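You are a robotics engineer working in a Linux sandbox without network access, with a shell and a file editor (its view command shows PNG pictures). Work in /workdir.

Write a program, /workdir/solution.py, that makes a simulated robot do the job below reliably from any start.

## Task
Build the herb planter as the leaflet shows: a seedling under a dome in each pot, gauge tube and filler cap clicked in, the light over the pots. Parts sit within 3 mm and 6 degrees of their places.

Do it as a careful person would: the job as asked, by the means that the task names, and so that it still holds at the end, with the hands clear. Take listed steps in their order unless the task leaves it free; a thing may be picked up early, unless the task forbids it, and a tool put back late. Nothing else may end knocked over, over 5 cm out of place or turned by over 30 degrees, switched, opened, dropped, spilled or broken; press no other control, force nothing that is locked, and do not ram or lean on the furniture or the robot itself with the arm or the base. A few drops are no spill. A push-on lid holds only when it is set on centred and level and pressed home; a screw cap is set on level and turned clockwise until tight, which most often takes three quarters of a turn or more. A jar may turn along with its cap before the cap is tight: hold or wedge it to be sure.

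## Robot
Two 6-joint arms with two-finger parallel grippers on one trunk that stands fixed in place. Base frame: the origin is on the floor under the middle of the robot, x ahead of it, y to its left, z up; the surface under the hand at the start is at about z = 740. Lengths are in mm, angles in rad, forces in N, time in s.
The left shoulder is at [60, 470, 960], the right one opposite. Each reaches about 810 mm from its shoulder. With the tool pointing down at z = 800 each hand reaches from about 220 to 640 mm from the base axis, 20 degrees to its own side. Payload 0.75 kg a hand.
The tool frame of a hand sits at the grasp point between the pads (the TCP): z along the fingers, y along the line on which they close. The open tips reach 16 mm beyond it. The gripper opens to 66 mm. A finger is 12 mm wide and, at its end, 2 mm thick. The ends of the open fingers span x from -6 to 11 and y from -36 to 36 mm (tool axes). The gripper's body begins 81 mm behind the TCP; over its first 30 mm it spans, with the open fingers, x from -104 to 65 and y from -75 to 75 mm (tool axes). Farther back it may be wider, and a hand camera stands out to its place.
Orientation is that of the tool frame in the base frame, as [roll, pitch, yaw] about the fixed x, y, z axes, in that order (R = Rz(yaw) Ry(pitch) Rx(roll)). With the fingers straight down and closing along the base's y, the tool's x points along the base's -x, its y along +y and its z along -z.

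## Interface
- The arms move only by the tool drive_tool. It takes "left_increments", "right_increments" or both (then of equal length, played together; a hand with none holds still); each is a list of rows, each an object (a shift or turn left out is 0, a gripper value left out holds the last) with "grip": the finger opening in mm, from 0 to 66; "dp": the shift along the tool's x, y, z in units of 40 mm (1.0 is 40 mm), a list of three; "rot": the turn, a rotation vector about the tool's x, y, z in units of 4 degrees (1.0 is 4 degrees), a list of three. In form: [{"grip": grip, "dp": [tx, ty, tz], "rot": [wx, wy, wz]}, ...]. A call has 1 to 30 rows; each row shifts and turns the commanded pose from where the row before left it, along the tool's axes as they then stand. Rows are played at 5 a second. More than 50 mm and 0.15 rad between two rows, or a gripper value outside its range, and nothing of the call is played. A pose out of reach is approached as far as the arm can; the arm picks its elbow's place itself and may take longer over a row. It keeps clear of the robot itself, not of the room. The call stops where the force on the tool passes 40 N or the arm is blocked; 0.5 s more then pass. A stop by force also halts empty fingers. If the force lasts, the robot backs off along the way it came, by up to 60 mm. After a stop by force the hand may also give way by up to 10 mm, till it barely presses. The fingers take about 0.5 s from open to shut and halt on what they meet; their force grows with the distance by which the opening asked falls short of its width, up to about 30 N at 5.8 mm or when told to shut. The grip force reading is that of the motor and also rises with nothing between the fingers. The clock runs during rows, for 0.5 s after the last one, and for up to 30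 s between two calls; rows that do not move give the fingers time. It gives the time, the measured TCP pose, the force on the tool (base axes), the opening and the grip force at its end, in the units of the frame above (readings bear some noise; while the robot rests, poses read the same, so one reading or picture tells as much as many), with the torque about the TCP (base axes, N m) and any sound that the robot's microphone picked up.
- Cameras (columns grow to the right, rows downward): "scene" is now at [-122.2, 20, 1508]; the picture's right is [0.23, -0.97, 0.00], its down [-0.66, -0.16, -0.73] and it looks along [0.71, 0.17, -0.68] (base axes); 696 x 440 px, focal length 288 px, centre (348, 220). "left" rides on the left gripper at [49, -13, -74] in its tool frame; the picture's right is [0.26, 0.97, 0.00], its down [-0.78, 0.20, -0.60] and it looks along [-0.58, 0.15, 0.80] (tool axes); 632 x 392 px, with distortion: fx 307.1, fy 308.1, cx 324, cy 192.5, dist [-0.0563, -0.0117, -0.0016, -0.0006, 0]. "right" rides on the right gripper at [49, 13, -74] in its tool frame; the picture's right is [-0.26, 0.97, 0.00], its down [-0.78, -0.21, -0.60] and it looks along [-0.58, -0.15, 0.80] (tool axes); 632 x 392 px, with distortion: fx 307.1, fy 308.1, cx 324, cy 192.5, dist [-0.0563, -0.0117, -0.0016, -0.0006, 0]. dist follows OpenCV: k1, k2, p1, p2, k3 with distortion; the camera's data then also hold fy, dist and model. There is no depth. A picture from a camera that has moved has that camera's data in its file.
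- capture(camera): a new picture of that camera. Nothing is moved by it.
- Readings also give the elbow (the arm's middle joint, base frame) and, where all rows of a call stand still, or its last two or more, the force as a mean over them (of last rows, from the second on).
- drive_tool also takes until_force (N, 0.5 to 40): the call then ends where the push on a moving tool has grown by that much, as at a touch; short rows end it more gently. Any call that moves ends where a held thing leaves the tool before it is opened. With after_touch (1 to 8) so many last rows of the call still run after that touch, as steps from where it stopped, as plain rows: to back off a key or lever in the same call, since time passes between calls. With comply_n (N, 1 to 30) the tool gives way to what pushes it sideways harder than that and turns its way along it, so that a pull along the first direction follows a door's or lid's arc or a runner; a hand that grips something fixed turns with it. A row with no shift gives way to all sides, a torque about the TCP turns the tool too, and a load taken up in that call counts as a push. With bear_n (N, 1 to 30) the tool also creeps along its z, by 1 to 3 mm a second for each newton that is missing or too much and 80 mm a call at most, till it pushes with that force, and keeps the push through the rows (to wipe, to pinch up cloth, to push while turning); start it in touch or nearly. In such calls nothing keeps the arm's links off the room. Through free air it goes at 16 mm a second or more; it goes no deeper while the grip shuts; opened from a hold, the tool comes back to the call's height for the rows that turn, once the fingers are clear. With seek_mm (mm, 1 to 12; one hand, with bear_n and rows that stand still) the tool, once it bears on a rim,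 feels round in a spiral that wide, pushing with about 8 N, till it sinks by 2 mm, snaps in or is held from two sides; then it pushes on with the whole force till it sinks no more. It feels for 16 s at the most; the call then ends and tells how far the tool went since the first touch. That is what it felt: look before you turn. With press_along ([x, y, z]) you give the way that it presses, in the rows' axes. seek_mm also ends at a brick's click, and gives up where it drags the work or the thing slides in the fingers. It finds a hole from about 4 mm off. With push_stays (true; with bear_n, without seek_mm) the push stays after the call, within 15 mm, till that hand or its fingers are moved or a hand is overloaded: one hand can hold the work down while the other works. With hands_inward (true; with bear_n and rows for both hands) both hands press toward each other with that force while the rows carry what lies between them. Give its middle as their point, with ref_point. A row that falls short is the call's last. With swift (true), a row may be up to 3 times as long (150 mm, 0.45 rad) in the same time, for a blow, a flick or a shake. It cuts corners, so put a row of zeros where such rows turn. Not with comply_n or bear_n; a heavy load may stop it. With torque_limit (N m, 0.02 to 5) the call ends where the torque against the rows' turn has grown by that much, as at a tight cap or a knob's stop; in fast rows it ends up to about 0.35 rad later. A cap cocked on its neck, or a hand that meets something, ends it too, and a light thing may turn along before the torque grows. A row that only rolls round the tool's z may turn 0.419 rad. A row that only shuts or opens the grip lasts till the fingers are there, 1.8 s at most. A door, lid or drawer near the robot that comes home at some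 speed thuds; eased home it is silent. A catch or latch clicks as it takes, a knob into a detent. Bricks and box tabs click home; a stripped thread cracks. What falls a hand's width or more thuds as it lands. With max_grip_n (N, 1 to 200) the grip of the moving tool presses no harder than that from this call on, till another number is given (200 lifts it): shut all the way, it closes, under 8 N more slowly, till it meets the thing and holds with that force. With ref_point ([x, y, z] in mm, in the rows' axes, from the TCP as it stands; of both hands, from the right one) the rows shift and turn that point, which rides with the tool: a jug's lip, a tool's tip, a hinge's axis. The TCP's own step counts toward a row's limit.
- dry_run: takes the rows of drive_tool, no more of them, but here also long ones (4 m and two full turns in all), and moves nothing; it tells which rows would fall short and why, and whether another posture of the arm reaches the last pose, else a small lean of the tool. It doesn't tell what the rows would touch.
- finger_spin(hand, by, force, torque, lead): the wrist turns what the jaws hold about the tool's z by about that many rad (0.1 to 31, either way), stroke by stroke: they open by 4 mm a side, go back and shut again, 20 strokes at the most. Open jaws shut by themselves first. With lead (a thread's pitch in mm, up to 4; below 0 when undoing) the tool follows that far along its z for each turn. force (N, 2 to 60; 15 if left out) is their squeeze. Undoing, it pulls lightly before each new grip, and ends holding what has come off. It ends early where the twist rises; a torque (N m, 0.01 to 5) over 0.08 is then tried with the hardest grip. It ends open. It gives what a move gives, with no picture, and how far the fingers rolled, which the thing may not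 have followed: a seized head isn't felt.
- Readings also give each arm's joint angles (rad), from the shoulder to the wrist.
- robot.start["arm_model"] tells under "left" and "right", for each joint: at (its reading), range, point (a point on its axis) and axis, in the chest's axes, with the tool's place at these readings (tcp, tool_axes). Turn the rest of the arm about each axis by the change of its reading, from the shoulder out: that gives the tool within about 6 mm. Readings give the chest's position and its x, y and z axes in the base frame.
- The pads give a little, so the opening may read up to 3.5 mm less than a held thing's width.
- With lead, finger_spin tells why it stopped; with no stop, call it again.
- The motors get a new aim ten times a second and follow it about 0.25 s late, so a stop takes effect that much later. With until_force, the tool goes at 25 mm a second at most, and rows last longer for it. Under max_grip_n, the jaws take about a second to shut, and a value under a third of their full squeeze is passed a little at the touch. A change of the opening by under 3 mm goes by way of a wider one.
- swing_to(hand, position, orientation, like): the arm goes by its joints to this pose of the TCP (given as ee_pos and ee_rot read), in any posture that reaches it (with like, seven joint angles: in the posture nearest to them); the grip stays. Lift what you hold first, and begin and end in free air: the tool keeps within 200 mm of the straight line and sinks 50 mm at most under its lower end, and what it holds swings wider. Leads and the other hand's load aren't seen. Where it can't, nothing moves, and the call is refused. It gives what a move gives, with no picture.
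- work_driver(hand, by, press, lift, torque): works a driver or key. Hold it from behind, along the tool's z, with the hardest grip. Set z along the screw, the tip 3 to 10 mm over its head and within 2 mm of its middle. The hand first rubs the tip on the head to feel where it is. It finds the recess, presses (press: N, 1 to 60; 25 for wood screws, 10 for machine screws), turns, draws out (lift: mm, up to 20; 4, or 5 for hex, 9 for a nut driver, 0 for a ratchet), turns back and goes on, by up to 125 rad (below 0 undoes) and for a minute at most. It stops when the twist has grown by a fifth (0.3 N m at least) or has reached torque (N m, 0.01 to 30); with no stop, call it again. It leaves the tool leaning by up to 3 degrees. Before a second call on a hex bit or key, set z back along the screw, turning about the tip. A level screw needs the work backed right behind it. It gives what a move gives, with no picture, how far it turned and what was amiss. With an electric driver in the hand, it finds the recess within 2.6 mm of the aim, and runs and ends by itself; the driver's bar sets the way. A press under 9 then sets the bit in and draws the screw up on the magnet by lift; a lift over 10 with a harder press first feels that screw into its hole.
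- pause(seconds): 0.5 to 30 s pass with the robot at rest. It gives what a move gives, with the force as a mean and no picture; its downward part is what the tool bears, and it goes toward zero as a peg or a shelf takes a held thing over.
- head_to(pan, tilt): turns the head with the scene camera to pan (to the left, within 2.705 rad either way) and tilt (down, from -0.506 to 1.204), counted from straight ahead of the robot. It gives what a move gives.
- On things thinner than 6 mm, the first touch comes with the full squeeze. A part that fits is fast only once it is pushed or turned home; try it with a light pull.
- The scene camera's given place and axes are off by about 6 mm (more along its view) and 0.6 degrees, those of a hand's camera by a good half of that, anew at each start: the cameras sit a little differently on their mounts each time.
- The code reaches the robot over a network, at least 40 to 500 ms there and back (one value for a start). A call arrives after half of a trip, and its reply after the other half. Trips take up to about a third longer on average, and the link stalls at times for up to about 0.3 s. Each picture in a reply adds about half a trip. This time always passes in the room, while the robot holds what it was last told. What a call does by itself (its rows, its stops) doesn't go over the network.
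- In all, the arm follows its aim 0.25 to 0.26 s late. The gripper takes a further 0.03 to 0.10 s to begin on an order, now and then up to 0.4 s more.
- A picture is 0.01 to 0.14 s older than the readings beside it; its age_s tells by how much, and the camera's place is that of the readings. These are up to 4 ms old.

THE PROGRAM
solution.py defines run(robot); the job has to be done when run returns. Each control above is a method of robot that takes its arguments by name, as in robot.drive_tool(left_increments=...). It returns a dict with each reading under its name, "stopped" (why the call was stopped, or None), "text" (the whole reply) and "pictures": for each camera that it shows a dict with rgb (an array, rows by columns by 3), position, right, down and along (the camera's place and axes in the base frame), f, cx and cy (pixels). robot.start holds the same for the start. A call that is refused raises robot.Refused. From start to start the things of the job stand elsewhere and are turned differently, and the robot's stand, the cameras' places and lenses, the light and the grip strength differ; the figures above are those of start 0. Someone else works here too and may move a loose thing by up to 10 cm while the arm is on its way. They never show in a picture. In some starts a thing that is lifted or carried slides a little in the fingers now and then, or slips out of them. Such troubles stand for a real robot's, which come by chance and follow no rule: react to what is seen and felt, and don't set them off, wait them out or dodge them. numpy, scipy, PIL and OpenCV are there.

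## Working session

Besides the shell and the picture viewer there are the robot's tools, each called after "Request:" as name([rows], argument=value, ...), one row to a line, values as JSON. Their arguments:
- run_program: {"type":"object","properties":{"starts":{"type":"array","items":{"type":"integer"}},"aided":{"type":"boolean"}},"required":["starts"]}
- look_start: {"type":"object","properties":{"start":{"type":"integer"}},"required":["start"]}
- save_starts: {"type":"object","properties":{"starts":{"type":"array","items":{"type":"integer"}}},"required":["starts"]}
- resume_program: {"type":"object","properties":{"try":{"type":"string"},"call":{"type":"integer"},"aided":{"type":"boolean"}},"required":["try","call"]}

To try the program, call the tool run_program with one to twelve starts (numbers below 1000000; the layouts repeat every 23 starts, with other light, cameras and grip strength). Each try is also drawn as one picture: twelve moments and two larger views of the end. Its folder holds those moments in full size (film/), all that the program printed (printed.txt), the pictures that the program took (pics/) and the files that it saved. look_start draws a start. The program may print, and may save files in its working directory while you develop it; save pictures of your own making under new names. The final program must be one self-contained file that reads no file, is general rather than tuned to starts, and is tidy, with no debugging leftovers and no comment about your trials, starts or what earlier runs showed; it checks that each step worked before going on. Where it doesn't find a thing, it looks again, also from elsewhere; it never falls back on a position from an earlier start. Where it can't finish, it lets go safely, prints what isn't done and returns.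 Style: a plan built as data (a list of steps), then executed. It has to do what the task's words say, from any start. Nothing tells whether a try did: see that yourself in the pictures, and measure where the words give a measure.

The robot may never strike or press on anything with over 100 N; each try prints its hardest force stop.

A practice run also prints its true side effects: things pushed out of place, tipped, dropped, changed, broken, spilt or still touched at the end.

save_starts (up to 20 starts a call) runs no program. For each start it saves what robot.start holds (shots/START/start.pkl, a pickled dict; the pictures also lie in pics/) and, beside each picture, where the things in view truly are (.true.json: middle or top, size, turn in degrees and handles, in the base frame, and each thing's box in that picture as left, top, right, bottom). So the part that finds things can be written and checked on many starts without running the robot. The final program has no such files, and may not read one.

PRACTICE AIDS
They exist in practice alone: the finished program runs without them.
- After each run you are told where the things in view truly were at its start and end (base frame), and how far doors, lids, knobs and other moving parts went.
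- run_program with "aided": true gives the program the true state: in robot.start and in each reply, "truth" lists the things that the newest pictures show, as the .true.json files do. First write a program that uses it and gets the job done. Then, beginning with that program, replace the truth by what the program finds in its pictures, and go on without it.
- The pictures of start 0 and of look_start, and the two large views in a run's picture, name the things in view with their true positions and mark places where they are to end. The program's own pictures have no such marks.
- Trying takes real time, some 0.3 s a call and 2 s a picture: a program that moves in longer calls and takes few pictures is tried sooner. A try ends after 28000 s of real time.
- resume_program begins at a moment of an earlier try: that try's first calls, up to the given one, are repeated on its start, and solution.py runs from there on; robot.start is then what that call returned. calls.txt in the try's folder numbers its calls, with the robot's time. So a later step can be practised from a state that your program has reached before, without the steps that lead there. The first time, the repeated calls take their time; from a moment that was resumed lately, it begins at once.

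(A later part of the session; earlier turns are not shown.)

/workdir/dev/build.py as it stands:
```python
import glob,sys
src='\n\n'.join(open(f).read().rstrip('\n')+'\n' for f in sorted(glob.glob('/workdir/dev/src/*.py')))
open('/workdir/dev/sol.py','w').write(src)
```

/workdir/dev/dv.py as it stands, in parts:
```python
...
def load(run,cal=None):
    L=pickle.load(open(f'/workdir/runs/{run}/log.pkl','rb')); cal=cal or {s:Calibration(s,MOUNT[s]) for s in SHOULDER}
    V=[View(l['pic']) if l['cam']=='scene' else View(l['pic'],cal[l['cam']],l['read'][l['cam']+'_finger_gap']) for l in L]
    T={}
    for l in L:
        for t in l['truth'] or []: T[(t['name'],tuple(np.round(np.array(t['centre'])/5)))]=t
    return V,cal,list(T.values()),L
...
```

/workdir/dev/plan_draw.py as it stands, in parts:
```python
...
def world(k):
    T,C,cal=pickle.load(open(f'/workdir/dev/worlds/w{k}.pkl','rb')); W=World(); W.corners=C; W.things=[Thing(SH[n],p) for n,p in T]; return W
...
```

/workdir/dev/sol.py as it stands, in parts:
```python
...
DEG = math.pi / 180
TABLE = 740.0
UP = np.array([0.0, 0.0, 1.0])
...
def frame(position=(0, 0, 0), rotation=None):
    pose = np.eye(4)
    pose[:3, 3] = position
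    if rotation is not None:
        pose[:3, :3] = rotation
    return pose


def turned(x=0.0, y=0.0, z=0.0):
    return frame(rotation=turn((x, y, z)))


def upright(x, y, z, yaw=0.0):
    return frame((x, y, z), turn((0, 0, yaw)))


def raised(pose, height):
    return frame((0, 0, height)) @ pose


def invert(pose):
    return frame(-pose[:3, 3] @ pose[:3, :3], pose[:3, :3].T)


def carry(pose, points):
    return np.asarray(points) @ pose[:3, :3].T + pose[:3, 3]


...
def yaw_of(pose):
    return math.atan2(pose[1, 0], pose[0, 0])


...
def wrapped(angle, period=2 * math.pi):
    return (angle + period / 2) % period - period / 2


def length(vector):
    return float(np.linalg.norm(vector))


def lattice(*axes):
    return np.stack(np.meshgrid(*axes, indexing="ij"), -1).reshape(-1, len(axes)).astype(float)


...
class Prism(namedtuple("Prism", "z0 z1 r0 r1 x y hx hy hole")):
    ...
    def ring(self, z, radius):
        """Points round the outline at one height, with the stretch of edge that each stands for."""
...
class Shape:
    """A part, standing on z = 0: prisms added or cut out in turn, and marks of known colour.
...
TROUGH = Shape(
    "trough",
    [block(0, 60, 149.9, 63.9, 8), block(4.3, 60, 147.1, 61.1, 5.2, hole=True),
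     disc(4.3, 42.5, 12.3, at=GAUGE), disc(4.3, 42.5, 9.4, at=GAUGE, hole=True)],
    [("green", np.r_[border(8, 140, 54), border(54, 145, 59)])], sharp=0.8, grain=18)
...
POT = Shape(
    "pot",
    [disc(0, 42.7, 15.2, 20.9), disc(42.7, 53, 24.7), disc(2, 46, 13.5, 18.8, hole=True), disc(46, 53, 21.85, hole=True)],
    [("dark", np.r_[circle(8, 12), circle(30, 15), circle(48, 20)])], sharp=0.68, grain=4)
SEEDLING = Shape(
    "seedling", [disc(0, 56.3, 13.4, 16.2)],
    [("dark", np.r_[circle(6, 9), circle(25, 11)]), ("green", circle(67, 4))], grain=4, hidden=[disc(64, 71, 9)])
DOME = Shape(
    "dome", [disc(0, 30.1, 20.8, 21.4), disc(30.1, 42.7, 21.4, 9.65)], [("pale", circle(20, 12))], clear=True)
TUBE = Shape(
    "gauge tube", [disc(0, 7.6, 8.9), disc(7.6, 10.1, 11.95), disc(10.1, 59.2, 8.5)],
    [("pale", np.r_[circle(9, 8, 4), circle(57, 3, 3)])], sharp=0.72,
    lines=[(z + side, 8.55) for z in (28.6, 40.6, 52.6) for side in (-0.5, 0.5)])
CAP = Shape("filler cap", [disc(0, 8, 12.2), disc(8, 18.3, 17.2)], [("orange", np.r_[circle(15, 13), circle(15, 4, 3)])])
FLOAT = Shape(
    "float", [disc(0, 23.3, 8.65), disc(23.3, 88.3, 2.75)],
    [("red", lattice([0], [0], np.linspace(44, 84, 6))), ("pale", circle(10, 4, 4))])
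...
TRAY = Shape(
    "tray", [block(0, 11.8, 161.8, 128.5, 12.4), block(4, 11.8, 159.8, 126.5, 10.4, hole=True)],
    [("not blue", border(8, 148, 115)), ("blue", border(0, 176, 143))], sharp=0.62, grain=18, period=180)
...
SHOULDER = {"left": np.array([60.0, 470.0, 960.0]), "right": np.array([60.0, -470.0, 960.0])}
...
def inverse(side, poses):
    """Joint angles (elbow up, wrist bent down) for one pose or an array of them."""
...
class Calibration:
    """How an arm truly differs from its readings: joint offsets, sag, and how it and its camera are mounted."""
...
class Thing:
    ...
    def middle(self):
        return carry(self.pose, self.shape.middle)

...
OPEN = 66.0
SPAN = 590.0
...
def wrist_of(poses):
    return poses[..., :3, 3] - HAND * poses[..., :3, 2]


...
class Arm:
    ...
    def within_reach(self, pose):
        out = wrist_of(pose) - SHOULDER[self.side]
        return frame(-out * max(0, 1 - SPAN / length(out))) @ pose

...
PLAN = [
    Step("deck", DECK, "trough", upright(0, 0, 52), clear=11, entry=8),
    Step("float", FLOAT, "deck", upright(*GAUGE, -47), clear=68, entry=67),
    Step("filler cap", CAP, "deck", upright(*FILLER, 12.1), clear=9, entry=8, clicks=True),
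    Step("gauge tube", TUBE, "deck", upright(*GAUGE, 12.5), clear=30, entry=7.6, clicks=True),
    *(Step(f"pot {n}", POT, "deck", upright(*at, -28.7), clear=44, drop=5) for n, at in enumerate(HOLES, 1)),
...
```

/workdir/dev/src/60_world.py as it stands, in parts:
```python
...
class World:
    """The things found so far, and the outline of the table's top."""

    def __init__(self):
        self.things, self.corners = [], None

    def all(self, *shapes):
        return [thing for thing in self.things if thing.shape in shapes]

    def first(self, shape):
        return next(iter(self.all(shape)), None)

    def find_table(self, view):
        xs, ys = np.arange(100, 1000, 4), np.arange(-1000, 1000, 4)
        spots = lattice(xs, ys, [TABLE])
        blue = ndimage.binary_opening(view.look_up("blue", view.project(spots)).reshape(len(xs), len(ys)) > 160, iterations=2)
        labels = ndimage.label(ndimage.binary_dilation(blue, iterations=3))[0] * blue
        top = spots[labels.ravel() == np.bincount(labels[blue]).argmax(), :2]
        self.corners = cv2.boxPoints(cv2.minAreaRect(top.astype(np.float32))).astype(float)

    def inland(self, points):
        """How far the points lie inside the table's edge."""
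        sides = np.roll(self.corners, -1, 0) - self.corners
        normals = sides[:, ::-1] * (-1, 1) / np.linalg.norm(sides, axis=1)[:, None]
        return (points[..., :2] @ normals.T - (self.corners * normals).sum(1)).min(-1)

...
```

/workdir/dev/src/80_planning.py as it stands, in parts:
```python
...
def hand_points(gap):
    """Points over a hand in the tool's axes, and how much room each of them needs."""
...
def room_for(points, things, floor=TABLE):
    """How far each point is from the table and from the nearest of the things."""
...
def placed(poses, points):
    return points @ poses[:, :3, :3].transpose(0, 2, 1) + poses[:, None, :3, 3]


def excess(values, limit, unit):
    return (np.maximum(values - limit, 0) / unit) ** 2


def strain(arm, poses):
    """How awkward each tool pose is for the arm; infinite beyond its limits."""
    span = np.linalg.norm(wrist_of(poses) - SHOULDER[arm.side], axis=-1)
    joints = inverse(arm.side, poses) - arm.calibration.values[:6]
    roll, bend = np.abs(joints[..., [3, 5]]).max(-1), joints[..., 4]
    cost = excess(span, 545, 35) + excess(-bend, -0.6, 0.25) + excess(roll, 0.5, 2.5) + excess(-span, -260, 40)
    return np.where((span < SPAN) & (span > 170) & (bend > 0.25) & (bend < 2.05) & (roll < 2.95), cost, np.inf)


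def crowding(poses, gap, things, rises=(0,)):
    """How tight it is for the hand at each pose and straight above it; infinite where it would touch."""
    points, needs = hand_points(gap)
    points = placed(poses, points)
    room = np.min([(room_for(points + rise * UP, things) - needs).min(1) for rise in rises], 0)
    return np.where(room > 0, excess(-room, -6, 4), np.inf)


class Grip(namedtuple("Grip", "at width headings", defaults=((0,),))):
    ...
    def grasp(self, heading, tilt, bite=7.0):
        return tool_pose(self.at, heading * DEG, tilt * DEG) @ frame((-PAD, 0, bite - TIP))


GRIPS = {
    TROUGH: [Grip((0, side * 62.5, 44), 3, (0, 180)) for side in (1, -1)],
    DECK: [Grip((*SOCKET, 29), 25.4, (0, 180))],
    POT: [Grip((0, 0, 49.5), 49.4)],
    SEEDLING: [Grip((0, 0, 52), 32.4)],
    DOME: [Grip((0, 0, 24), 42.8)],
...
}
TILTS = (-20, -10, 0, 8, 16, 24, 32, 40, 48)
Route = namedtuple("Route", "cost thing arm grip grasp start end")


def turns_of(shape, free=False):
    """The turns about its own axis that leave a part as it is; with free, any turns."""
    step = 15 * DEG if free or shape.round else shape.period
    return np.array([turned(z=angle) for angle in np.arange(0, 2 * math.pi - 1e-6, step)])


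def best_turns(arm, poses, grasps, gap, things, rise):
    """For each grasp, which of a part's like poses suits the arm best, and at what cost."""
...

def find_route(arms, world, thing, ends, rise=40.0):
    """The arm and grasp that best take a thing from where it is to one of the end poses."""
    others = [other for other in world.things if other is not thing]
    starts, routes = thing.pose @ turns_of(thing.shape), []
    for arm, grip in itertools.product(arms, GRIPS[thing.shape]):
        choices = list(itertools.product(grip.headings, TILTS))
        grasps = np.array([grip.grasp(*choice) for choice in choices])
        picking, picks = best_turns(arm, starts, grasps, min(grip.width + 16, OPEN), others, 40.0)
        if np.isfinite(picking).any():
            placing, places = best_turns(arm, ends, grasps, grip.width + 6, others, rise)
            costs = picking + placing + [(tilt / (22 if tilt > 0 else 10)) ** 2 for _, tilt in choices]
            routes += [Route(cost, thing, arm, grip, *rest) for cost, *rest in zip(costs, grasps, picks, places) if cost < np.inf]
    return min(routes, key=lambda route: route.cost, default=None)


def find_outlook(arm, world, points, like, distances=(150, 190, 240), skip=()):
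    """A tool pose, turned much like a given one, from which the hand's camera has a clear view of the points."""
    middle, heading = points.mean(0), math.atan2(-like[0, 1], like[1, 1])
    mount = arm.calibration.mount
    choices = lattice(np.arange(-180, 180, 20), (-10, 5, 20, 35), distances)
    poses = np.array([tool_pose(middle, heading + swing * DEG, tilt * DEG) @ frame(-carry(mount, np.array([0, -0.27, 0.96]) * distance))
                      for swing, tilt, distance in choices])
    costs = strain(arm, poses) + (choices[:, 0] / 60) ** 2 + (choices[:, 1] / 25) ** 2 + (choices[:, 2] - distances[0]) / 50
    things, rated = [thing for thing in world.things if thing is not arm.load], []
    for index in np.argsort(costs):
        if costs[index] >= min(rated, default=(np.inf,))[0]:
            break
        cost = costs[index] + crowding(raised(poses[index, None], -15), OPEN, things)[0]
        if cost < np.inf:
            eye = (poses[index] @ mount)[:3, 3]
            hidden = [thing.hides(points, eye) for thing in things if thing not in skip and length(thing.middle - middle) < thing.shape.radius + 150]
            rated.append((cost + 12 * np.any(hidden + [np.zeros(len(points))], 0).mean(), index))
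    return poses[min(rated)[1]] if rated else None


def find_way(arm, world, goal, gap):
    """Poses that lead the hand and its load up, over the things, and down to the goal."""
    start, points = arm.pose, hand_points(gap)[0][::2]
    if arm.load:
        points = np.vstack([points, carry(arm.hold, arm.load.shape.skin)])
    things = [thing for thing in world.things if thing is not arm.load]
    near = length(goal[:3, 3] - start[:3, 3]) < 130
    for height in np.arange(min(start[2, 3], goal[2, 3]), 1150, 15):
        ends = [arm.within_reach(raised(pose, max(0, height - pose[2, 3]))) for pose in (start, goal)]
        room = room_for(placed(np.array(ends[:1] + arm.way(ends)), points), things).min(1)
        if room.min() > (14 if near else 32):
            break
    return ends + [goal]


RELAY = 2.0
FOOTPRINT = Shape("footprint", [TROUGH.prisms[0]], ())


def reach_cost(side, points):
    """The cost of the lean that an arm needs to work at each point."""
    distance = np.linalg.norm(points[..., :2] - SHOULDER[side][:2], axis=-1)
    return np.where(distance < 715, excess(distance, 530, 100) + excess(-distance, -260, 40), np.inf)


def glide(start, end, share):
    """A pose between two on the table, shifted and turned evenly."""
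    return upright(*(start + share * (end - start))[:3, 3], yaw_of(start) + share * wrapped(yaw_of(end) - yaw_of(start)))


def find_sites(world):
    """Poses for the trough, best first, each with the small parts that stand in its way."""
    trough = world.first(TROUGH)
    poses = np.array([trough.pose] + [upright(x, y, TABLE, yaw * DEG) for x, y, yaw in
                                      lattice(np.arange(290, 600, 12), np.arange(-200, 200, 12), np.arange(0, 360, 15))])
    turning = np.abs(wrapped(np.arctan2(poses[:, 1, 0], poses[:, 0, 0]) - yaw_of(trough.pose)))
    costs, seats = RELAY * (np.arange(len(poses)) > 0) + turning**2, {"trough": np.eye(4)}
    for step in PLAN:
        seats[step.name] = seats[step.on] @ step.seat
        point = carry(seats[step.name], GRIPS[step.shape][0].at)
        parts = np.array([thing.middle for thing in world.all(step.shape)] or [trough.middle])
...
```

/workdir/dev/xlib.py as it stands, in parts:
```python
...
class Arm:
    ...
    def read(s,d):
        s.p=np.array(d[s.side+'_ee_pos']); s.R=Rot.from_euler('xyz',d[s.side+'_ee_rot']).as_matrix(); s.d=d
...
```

```bash
cd /workdir/dev/src; python - <<'EOF'
s=open('80_planning.py').read()
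i=s.index("def strain("); j=s.index("def crowding(")
s=s[:i]+'''def strain(arm, poses):
    """How awkward each tool pose is for the arm; infinite beyond its limits."""
    span = np.linalg.norm(wrist_of(poses) - SHOULDER[arm.side], axis=-1)
    joints = inverse(arm.side, poses) - arm.calibration.values[:6]
    lean, roll, bend = joints[..., 1], np.abs(joints[..., [3, 5]]).max(-1), joints[..., 4]
    cost = excess(span, 545, 35) + excess(lean, 1.1, 0.08) + excess(-bend, -0.6, 0.25) + excess(roll, 0.5, 2.5) + excess(-span, -260, 40)
    return np.where((span < SPAN) & (span > 170) & (lean < 1.21) & (bend > 0.17) & (bend < 2.05) & (roll < 2.95), cost, np.inf)


'''+s[j:]
s=s.replace("TILTS = (-20, -10, 0, 8, 16, 24, 32, 40, 48)","TILTS = (-45, -20, -10, 0, 8, 16, 24, 32, 39, 45, 50, 53, 56, 59)")
i=s.index("def find_route("); j=s.index("def find_outlook(")
s=s[:i]+'''def find_route(arms, others, thing, ends, rise=40.0):
    """The arm and grasp that best take a thing from where it is to one of the end poses, among the other things."""
    starts, routes = thing.pose @ turns_of(thing.shape), []
    for arm, grip in itertools.product(arms, GRIPS[thing.shape]):
        choices = np.array(list(itertools.product(grip.headings, TILTS)))
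        grasps = np.array([grip.grasp(*choice) for choice in choices])
        costs, picks = best_turns(arm, starts, grasps, min(grip.width + 14, OPEN), others, 40.0)
        costs += np.where(choices[:, 1] > 0, choices[:, 1] / 22, np.minimum(choices[:, 1] / -10, 3)) ** 2
        able = np.isfinite(costs)
        if able.any():
            placing, places = best_turns(arm, ends, grasps[able], grip.width + 6, others, rise)
            routes += [Route(cost, thing, arm, grip, *rest) for cost, *rest in zip(costs[able] + placing, grasps[able], picks[able], places)]
    return cheapest(routes)


def cheapest(routes):
    return min((route for route in routes if route and route.cost < np.inf), key=lambda route: route.cost, default=None)


'''+s[j:]
s=s.replace('Route = namedtuple("Route", "cost thing arm grip grasp start end")','Route = namedtuple("Route", "cost thing arm grip grasp start end final", defaults=(False,))')
s=s.replace('''def turns_of(shape, free=False):
    """The turns about its own axis that leave a part as it is; with free, any turns."""
    step = 15 * DEG if free or shape.round else shape.period
''','''def turns_of(shape, free=False):
    """The turns about its own axis that leave a part as it is; with free, any turns."""
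    step = 15 * DEG if free or shape.round else shape.period
''')
s=s.replace("things, rated = [thing for thing in world.things if thing is not arm.load], []","things, rated = world.without(arm.load), []")
i=s.index("def find_way(")
s=s[:i]+'''def find_way(arm, world, goal, gap):
    """Poses that lead the hand and its load up, over the things, and down to the goal."""
    start, points = arm.pose, hand_points(gap)[0][::2]
    if arm.load:
        points = np.vstack([points, carry(arm.hold, arm.load.shape.skin)])
    near = length(goal[:3, 3] - start[:3, 3]) < 130
    for height in np.arange(min(start[2, 3], goal[2, 3]), 1150, 12):
        ends = [arm.within_reach(raised(pose, max(least, height - pose[2, 3]))) for pose, least in ((start, 0), (goal, 24))]
        room = room_for(placed(np.array(ends[:1] + arm.way(ends)), points), world.without(arm.load), TABLE + 60 * bool(world.lost))
        if room.min() > (16 if near else 32):
            break
    return ends + [goal]


# ---------------------------------------------------------------- choosing places

RELAY = 3.0
SMALL = (POT, SEEDLING, DOME, TUBE, CAP, FLOAT)
FOOTPRINT = Shape("footprint", [TROUGH.prisms[0]], ())


def reach_cost(side, points):
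    """The cost of the lean that an arm needs to work at each point."""
    distance = np.linalg.norm(points[..., :2] - SHOULDER[side][:2], axis=-1)
    return np.where(distance < 705, excess(distance, 530, 100) + excess(-distance, -260, 40), np.inf)


def nearest_side(point):
    return min(SHOULDER, key=lambda side: length(point - SHOULDER[side]))


def glide(start, end, count=9):
    """Poses from one on the table to another, shifted and turned evenly."""
    turning = wrapped(yaw_of(end) - yaw_of(start))
    return np.array([upright(*(start + share * (end - start))[:3, 3], yaw_of(start) + share * turning) for share in np.linspace(0, 1, count)])


def find_spots(world, thing, sides, kept=()):
    """Free spots where a part can stand within reach of the given arms, best first."""
    spots, size = world.spots(15, 45), thing.shape.high[:2].max()
    solid = [Thing(FOOTPRINT, other.pose) if other.shape is TROUGH else other for other in world.without(thing) if other.shape is not TRAY]
    room = np.min([other.distance(spots + 10 * UP) for other in solid + list(kept)], 0) - size
    rims = np.min([np.abs(TRAY.prisms[1].distance(carry(invert(tray.pose), spots) + 1000 * UP)) for tray in world.all(TRAY)], 0, initial=np.inf)
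    costs = sum(reach_cost(side, spots) for side in sides) + excess(-room, -50, 14) + np.linalg.norm(spots - thing.middle, axis=1) / 400
    costs[(room < 18) | (rims < size + 8)] = np.inf
    while costs.min() < np.inf:
        spot = spots[costs.argmin()]
        costs[np.linalg.norm(spots - spot, axis=1) < 50] = np.inf
        yield frame(spot)


def routes_aside(arms, world, thing, sides, kept=(), stances=(np.eye(4),)):
    """Routes that set a part down on free spots."""
    for spot, stance in itertools.product(itertools.islice(find_spots(world, thing, sides, kept), 7), stances):
        ends = spot @ turns_of(thing.shape, free=True) @ stance
        if stance[2, 2] < 0.5:
            ends = (ends[:, None] @ turns_of(thing.shape)).reshape(-1, 4, 4)
        route = find_route(arms, world.without(thing), thing, ends)
        if route:
            yield route


def find_move(arms, world, parts, ends, rise):
    """The next move toward getting one of the parts to one of the end poses, by way of the table if that is easier."""
    best = cheapest(find_route(arms, world.without(part), part, ends, rise) for part in parts)
    best, detours = best and best._replace(final=True), []
    for part in parts if not best or best.cost > 2 * RELAY else ():
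        for sides in dict.fromkeys((nearest_side(part.middle), side) for side in SHOULDER if reach_cost(side, ends[0, :3, 3]) < np.inf):
            for first in routes_aside(arms, world, part, sides):
                second = find_route(arms, world.without(part), Thing(part.shape, first.end), ends, rise)
                best = cheapest([best, second and first._replace(cost=first.cost + RELAY + second.cost)])
                detours.append(first)
    for part in parts if not best else ():
        lying = [stance for stance in part.shape.stances if abs(stance[2, 2]) < 0.5] if part.pose[2, 2] < -0.5 else []
        detours += routes_aside(arms, world, part, [nearest_side(part.middle)], stances=lying)
    return best or cheapest(detours) or find_clearing(arms, world, parts)


def find_clearing(arms, world, parts):
    """A route that takes away what stands closest to one of the parts."""
    pairs = [(length(other.middle - part.middle), other) for part in parts for other in world.loose(*SMALL) if other not in parts]
    for distance, other in sorted(pairs, key=lambda pair: pair[0]):
        kept = [Thing(FOOTPRINT, part.pose @ turned(z=angle)) for part in parts for angle in (0, 90 * DEG)]
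        route = distance < 140 and cheapest(routes_aside(arms, world, other, [nearest_side(other.middle)], kept))
        if route:
            return route
    return None


def seats_on(trough):
    seats = {"trough": trough}
    for step in PLAN:
        seats[step.name] = seats[step.on] @ step.seat
    return seats


def find_sites(world):
    """For each turn of the trough, the pose where it suits the arms best, with the cost and the parts in its way."""
    trough = world.first(TROUGH)
    grid = lattice(np.arange(290, 600, 12), np.arange(-200, 200, 12), np.arange(0, 360, 15))
    poses = np.array([trough.pose] + [upright(x, y, TABLE, yaw * DEG) for x, y, yaw in grid])
    turning = wrapped(np.arctan2(poses[:, 1, 0], poses[:, 0, 0]) - yaw_of(trough.pose))
    costs, seats = RELAY * (np.arange(len(poses)) > 0) + turning**2, seats_on(poses)
    for step in PLAN:
        points = placed(seats[step.name], np.array([GRIPS[step.shape][0].at]))[:, 0]
        parts = np.array([thing.middle for thing in world.all(step.shape)] or [trough.middle])
        costs += np.min([reach_cost(side, points) + 1.5 * RELAY * (np.linalg.norm((parts - shoulder)[:, :2], axis=1) > 720).mean()
                         for side, shoulder in SHOULDER.items()], 0)
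    small = world.all(*SMALL)
    fixed = [thing for thing in world.without(trough) if thing not in small]
    outline, sites = FOOTPRINT.prisms[0].ring(8, 8)[0][::2], {None: (costs[0], trough.pose, [])}
    least = min(15, room_for(carry(trough.pose, outline), fixed, -np.inf).min() - 1)
    for index in np.argsort(costs[1:]) + 1:
        if costs[index] >= min(site[0] for site in sites.values()) + 8:
            break
        way, yaw = glide(trough.pose, poses[index]), grid[index - 1, 2]
        if costs[index] >= sites.get(yaw, (np.inf,))[0] or world.inland(carry(way[-1], outline)).min() < 15:
            continue
        if room_for(carry(way[-1], outline), fixed, -np.inf).min() > 15 and room_for(placed(way, outline), fixed, -np.inf).min() > least:
            in_way = [thing for thing in small
                      if FOOTPRINT.distance(placed(np.linalg.inv(way[1:]), thing.middle[None]) * (1, 1, 0) + 10 * UP).min() < thing.shape.radius * 0.6 + 14]
            if costs[index] + RELAY * len(in_way) < sites.get(yaw, (np.inf,))[0]:
                sites[yaw] = (costs[index] + RELAY * len(in_way), poses[index], in_way)
    return sorted(sites.values(), key=lambda site: site[0])


def find_siting_move(arms, world):
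    """The next move toward having the trough where the arms can fill it, or None if it is there."""
    trough, rated = world.first(TROUGH), []
    for cost, pose, in_way in find_sites(world):
        others, seats = [thing for thing in world.without(trough) if thing not in in_way], seats_on(pose)
        for step in (step for step in PLAN if step.shape not in SMALL):
            for part in world.all(step.shape):
                route = find_route(arms, [], part, seats[step.name] @ turns_of(step.shape))
                cost += route.cost if route else 20
        route = None
        if pose is not trough.pose:
            kept = [Thing(FOOTPRINT, own) for own in glide(trough.pose, pose)]
            aside = [next(routes_aside(arms, world, thing, [nearest_side(thing.middle)], kept), None) for thing in in_way]
            slide = find_route(arms, others, trough, pose[None], 10)
            if not slide or not all(aside):
                continue
            route, cost = cheapest(aside) or slide, cost + slide.cost
        rated.append((cost, route))
    return min(rated, key=lambda pair: pair[0])[1]
'''
open('80_planning.py','w').write(s)
s=open('60_world.py').read()
s=s.replace('''    """The things found so far, and the outline of the table's top."""

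    def __init__(self):
        self.things, self.corners = [], None
''','''    """The things whose poses are known, those that were lost, those built in by name, and the table's outline."""

    def __init__(self):
        self.things, self.lost, self.built, self.corners = [], [], {}, None
''')
s=s.replace('''    def find_table(''','''    def loose(self, *shapes):
        return [thing for thing in self.all(*shapes) if thing not in self.built.values()]

    def without(self, thing):
        return [other for other in self.things if other is not thing]

    def lose(self, thing):
        self.things = self.without(thing)
        self.lost.append(thing)

    def find_table(''')
open('60_world.py','w').write(s)
EOF
cd ..; python build.py; cat > t40.py <<'EOF'
from plan_draw import *
class FA:
    def __init__(s,side): s.side=side; s.calibration=Calibration(side,np.eye(4))
arms=[FA('right'),FA('left')]
def tl(r): return '%s%d:%.1f'%(r.arm.side[0],round(math.asin((invert(r.grasp)[:3,2]@np.array([1,0,0]))*-1)/DEG),r.cost) if r else 'NONE'
for k in map(int,sys.argv[1:]):
    W=world(k); W0=world(k); t0=time.time(); tr=W.first(TROUGH); W.built['trough']=tr; out=[]; n=0
    for _ in range(10):
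        r=find_siting_move(arms,W)
        if not r: break
        out.append(r.thing.shape.name[:2].upper()+' '+tl(r)); r.thing.pose=r.end; n+=1
    out.append('(%d %d %d) %.0fs'%(*tr.pose[:2,3],yaw_of(tr.pose)/DEG,time.time()-t0))
    for shape,steps in itertools.groupby(PLAN,lambda s:s.shape):
      for st in sorted(steps,key=lambda s:-length((W.built[s.on].pose@s.seat)[:3,3]-SHOULDER['right'])):
        seat=W.built[st.on].pose@st.seat
        for _ in range(5):
            r=find_move(arms,W,W.loose(st.shape),raised(seat,st.drop)@turns_of(st.shape),st.clear+14-st.drop)
            out.append((st.name[:2] if not r or r.final else r.thing.shape.name[:2].upper())+' '+tl(r)); n+=1
            if not r or r.final: break
            r.thing.pose=r.end
        t=r.thing if r else W.loose(st.shape)[0]
        t.pose=seat; W.built[st.name]=t
    print(k,'%.0fs'%(time.time()-t0),n,'|'.join(out),flush=True)
EOF
(python t40.py 0 1 2 3 4 5 6 7 8 9 10 11 > /tmp/o1 2>&1 &  python t40.py 12 13 14 15 16 17 18 19 20 21 22 > /tmp/o2 2>&1; wait); cat /tmp/o1 /tmp/o2
```

```text
0 28s 21 PO r0:0.0|PO l0:0.0|TR r16:0.7|(350 -8 -90) 21s|de l8:1.4|fl r0:0.0|fi r24:3.1|ga r0:0.0|po l0:0.1|po r8:0.5|po r8:0.7|po r39:5.7|se r24:3.5|se r8:1.8|se r0:1.0|se r32:4.8|do r24:1.4|do r8:0.2|do r0:0.0|do r0:0.0|po l16:0.9|la l16:1.7
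1 35s 21 PO l0:0.0|SE r0:0.0|TR l8:0.2|(350 52 -90) 14s|de l0:0.6|fl r0:0.0|fi r39:6.8|ga r0:0.0|po l0:0.1|po r16:1.9|po r8:0.4|po r32:5.0|se r39:5.4|se r24:3.5|se r53:12.0|se r56:13.8|do r32:3.5|do r24:1.3|do r8:0.1|do r0:0.0|po l8:0.2|la l8:0.4
2 59s 22 PO l8:0.5|PO r0:0.0|DO r0:0.0|TR l0:0.0|(302 16 -90) 53s|de l0:0.7|fl r0:0.0|fi r24:4.3|ga r16:0.9|po l8:0.8|po r8:0.5|po r0:0.1|po l16:2.0|se r24:3.6|se r8:1.8|se r0:1.0|se r-10:3.2|do r24:1.4|do r8:0.2|do r0:0.0|do l39:4.0|po l8:0.1|la l8:0.5
3 16s 19 TR r0:0.2|(422 -32 -59) 9s|de l-20:5.2|fl r16:0.6|fi r24:3.0|ga r8:0.6|po r16:1.2|po r8:0.5|po r0:0.1|po r24:2.8|se r16:2.8|se r8:1.7|se r0:1.1|se r0:1.0|do r16:0.6|do r8:0.1|do r24:1.4|do r32:2.4|po l24:1.7|la l24:4.6
4 30s 20 DO r0:0.0|TR l8:0.2|(410 16 -59) 15s|de l8:0.4|fl r16:0.9|fi r32:4.5|ga r16:1.0|po r24:2.3|po r16:1.2|po r8:0.5|po r0:0.2|se r24:3.6|se r8:2.9|se r32:5.3|se r50:9.4|do r24:1.5|do r16:0.7|do r8:0.2|do r53:10.7|po l16:0.6|la l16:1.6
5 25s 20 SE l0:0.0|TR l0:0.0|(302 16 -90) 16s|de l0:0.7|fl r0:0.0|fi r24:3.1|ga r0:0.0|po r24:2.3|po r8:0.5|po r0:0.1|po l24:2.3|se l0:1.0|se r8:1.8|se r0:1.0|se r0:1.0|do r24:1.5|do r8:0.2|do r0:0.0|do r24:1.6|po l8:0.1|la l8:0.4
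6 34s 21 PO r0:0.0|PO r0:0.0|TR l16:0.7|(338 4 -90) 21s|de l0:1.2|fl r0:0.0|fi r24:3.7|ga r0:0.0|po r24:2.4|po r8:0.5|po r0:0.1|po r0:0.1|se r24:3.6|se r8:2.0|se r0:1.0|se r45:7.8|do r24:1.5|do r8:0.3|do r32:2.4|do r39:4.3|po l16:0.6|la l8:1.5
7 26s 20 SE r8:0.2|TR l8:0.1|(398 -8 -30) 17s|de l0:1.6|fl r24:1.8|fi r16:2.0|ga r24:1.9|po r8:0.6|po r8:0.4|po r0:0.4|po r16:1.2|se r8:1.9|se r0:1.6|se r0:1.4|se r0:1.3|do r8:0.3|do r8:0.1|do r16:0.6|do r24:2.3|po l16:0.5|la l8:1.7
8 32s 21 DO r0:0.0|PO l8:0.1|TR l0:0.0|(350 64 -90) 21s|de l0:0.6|fl r8:0.1|fi r45:7.2|ga r0:0.1|po l0:0.3|po r24:2.4|po r8:0.7|po r32:4.3|se r39:5.9|se r24:3.5|se r8:1.8|se r0:1.0|do r39:4.2|do r24:1.6|do r8:0.3|do l50:8.6|po l8:0.1|la l8:0.3
9 65s 22 PO l0:0.0|PO r0:0.0|SE r0:0.1|TR l0:0.0|(350 64 -90) 51s|de l0:0.0|fl r8:0.1|fi r45:7.2|ga r0:0.1|po l0:0.1|po r24:2.4|po r8:0.5|po r39:6.1|se r39:5.8|se r24:3.5|se r8:1.8|se r0:1.0|do r39:4.1|do r24:1.4|do r8:0.3|do r0:0.0|po l8:0.1|la l8:0.2
10 29s 21 PO r0:0.0|DO l0:0.0|TR r8:0.5|(350 -32 -90) 20s|de l-10:2.4|fl r0:0.0|fi r39:5.4|ga r0:0.0|po r16:1.5|po r0:0.2|po r0:0.1|po r24:3.0|se r16:3.1|se r0:1.2|se r0:1.0|se r0:1.0|do l0:0.0|do r8:0.1|do r0:0.0|do r0:0.0|po l24:1.6|la l24:2.7
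11 57s 21 DO r0:0.0|DO l0:0.0|TR l0:0.0|(362 64 -59) 45s|de l0:0.0|fl r16:0.9|fi l16:2.5|ga r32:2.8|po r24:3.4|po r16:1.7|po r8:0.7|po r0:0.3|se r32:4.4|se r16:3.6|se r8:2.2|se r39:6.8|do l0:0.0|do r16:1.2|do r8:0.4|do l32:3.3|po l0:0.0|la l0:0.2
12 25s 19 TR l8:0.1|(398 16 -59) 17s|de l-10:1.9|fl r16:0.7|fi r32:4.5|ga r24:1.2|po l0:0.2|po r8:1.1|po r8:0.4|po r0:0.1|se r24:3.5|se r8:2.5|se r24:3.8|se r39:5.7|do r24:1.4|do r16:0.7|do r8:0.2|do r0:0.1|po l16:0.5|la l8:1.7
13 34s 21 PO l0:0.0|SE r0:0.0|TR l0:0.1|(350 52 -90) 21s|de l0:0.6|fl r0:0.0|fi r39:6.6|ga r32:3.2|po l0:0.1|po r16:1.9|po r8:0.4|po r0:0.1|se r39:5.4|se r24:3.4|se r0:1.6|se r0:1.0|do r32:3.5|do r24:1.6|do r39:4.3|do l45:6.1|po l8:0.3|la l8:0.3
14 20s 21 SE r0:0.0|SE r16:0.7|TR l0:0.0|(386 28 0) 13s|de l0:0.5|fl r39:4.5|fi r8:1.1|ga r39:4.2|po r24:2.7|po r16:1.2|po r8:0.4|po r24:3.2|se r24:3.9|se r16:2.8|se r0:1.7|se r0:1.0|do r24:1.8|do r16:0.6|do r8:0.2|do r32:2.7|po l8:0.1|la l8:0.3
15 49s 23 SE l0:0.0|DO l0:0.0|TR l0:0.1|(434 148 29) 35s|de l0:0.1|FL r0:3.2|fl l8:0.1|fi r24:2.9|GA r0:3.1|ga l8:0.1|po l16:2.0|po l24:2.2|po r32:4.6|po r50:10.4|se l0:1.7|se l8:1.8|se r39:5.4|se r24:3.5|do l8:0.4|do l39:5.1|do r32:3.1|do r16:1.3|po l8:0.2|la l0:0.3
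16 25s 21 TR l0:0.0|(302 112 90) 9s|de l0:0.7|FL r0:4.2|fl l16:1.2|fi r8:0.6|GA r0:4.4|ga l16:1.1|po l8:0.7|po r32:3.9|po r16:1.4|po r0:0.2|se l32:4.8|se r32:4.9|se r16:3.3|se r45:7.5|do l24:1.6|do r32:2.9|do r16:0.9|do r8:0.1|po l0:0.0|la l0:0.2
17 33s 21 PO l8:0.3|PO r0:0.0|TR l0:0.0|(302 4 -90) 25s|de l0:0.7|fl r0:0.0|fi r24:2.8|ga r0:0.0|po l8:0.6|po r8:0.5|po r24:3.0|po l32:4.4|se r24:3.4|se r0:1.6|se r0:1.0|se r0:1.0|do r24:1.3|do r8:0.1|do r0:0.0|do r0:0.0|po l8:0.2|la l8:0.8
18 33s 21 SE r0:0.0|PO l0:0.1|TR l24:2.2|(386 16 -75) 21s|de l8:0.3|fl r8:0.1|fi r32:5.3|ga r24:1.8|po l0:0.1|po r16:1.2|po r0:0.3|po r0:0.1|se r24:4.1|se r16:2.8|se r0:1.2|se r50:9.5|do r24:1.9|do r16:0.8|do r0:0.2|do r45:6.6|po l16:0.6|la l16:1.5
Traceback (most recent call last):
  File "/workdir/dev/t40.py", line 21, in <module>
    t=r.thing if r else W.loose(st.shape)[0]
                        ~~~~~~~~~~~~~~~~~^^^
IndexError: list index out of range
```

```bash
cd /workdir; ls -la dev dev/src; wc -l dev/src/*
```

```text
dev:
total 300
drwxr-xr-x 6 agent agent  4096 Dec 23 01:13 .
drwxr-xr-x 7 agent agent  4096 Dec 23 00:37 ..
drwxr-xr-x 2 agent agent  4096 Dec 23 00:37 __pycache__
-rw-r--r-- 1 agent agent   161 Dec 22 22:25 build.py
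-rw-r--r-- 1 agent agent   315 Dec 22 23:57 cache_worlds.py
-rw-r--r-- 1 agent agent  3920 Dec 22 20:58 deckfit.py
-rw-r--r-- 1 agent agent  1591 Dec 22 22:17 design.py
-rw-r--r-- 1 agent agent  3626 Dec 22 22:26 dims.py
-rw-r--r-- 1 agent agent  4503 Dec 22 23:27 dv.py
-rw-r--r-- 1 agent agent  1971 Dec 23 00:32 exp.py
-rw-r--r-- 1 agent agent  3868 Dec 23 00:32 harness.py
-rw-r--r-- 1 agent agent  1941 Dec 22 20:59 kin0.py
-rw-r--r-- 1 agent agent   795 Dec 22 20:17 mosaic.py
-rw-r--r-- 1 agent agent  1341 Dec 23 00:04 plan_draw.py
-rw-r--r-- 1 agent agent   674 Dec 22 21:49 plot.py
-rw-r--r-- 1 agent agent   765 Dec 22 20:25 show.py
-rw-r--r-- 1 agent agent 82805 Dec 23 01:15 sol.py
drwxr-xr-x 2 agent agent  4096 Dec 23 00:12 src
drwxr-xr-x 2 agent agent  4096 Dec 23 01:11 src_old1
-rw-r--r-- 1 agent agent   693 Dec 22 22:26 t1.py
-rw-r--r-- 1 agent agent   117 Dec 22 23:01 t10.py
-rw-r--r-- 1 agent agent   514 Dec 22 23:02 t11.py
-rw-r--r-- 1 agent agent   812 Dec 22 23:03 t12.py
-rw-r--r-- 1 agent agent   679 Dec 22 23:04 t13.py
-rw-r--r-- 1 agent agent  1856 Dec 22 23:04 t14.py
-rw-r--r-- 1 agent agent   658 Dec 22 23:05 t15.py
-rw-r--r-- 1 agent agent  1360 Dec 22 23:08 t16.py
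-rw-r--r-- 1 agent agent   684 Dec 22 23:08 t17.py
-rw-r--r-- 1 agent agent   698 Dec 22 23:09 t18.py
-rw-r--r-- 1 agent agent   788 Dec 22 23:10 t19.py
-rw-r--r-- 1 agent agent  2788 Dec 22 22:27 t2.py
-rw-r--r-- 1 agent agent   427 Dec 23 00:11 t20.py
-rw-r--r-- 1 agent agent   398 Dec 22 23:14 t21.py
-rw-r--r-- 1 agent agent   274 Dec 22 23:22 t22.py
-rw-r--r-- 1 agent agent   964 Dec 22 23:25 t23.py
-rw-r--r-- 1 agent agent   710 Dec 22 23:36 t24.py
-rw-r--r-- 1 agent agent   876 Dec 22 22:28 t3.py
-rw-r--r-- 1 agent agent   428 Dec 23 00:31 t30.py
-rw-r--r-- 1 agent agent   964 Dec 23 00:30 t31.py
-rw-r--r-- 1 agent agent  1237 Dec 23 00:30 t32.py
-rw-r--r-- 1 agent agent   692 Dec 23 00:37 t33.py
-rw-r--r-- 1 agent agent   852 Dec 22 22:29 t4.py
-rw-r--r-- 1 agent agent  1352 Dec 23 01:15 t40.py
-rw-r--r-- 1 agent agent   442 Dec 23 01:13 t41.py
-rw-r--r-- 1 agent agent  2682 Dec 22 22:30 t5.py
-rw-r--r-- 1 agent agent   826 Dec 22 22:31 t6.py
-rw-r--r-- 1 agent agent  1787 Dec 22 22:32 t7.py
-rw-r--r-- 1 agent agent  1175 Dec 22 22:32 t8.py
-rw-r--r-- 1 agent agent   226 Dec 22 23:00 t9.py
-rwxr-xr-x 1 agent agent   357 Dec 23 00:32 tr.sh
-rw-r--r-- 1 agent agent  1769 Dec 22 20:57 vis.py
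-rw-r--r-- 1 agent agent   369 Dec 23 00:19 vs.py
drwxr-xr-x 2 agent agent  4096 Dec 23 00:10 worlds
-rw-r--r-- 1 agent agent  3478 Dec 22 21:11 xlib.py

dev/src:
total 112
drwxr-xr-x 2 agent agent  4096 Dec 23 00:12 .
drwxr-xr-x 6 agent agent  4096 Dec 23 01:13 ..
-rw-r--r-- 1 agent agent   636 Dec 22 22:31 00_head.py
-rw-r--r-- 1 agent agent  1878 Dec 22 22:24 10_geometry.py
-rw-r--r-- 1 agent agent  7985 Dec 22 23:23 20_shapes.py
-rw-r--r-- 1 agent agent  3487 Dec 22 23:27 25_parts.py
-rw-r--r-- 1 agent agent  4178 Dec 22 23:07 30_kinematics.py
-rw-r--r-- 1 agent agent 16402 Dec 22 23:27 40_vision.py
-rw-r--r-- 1 agent agent 10005 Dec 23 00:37 50_search.py
-rw-r--r-- 1 agent agent  7081 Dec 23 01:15 60_world.py
-rw-r--r-- 1 agent agent  7012 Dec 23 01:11 70_arm.py
-rw-r--r-- 1 agent agent  1330 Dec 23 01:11 75_plan.py
-rw-r--r-- 1 agent agent 15390 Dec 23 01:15 80_planning.py
-rw-r--r-- 1 agent agent  7399 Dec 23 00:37 90_build.py
   22 dev/src/00_head.py
   80 dev/src/10_geometry.py
  147 dev/src/20_shapes.py
   53 dev/src/25_parts.py
   82 dev/src/30_kinematics.py
  328 dev/src/40_vision.py
  194 dev/src/50_search.py
  139 dev/src/60_world.py
  137 dev/src/70_arm.py
   18 dev/src/75_plan.py
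  280 dev/src/80_planning.py
  148 dev/src/90_build.py
 1628 total
```

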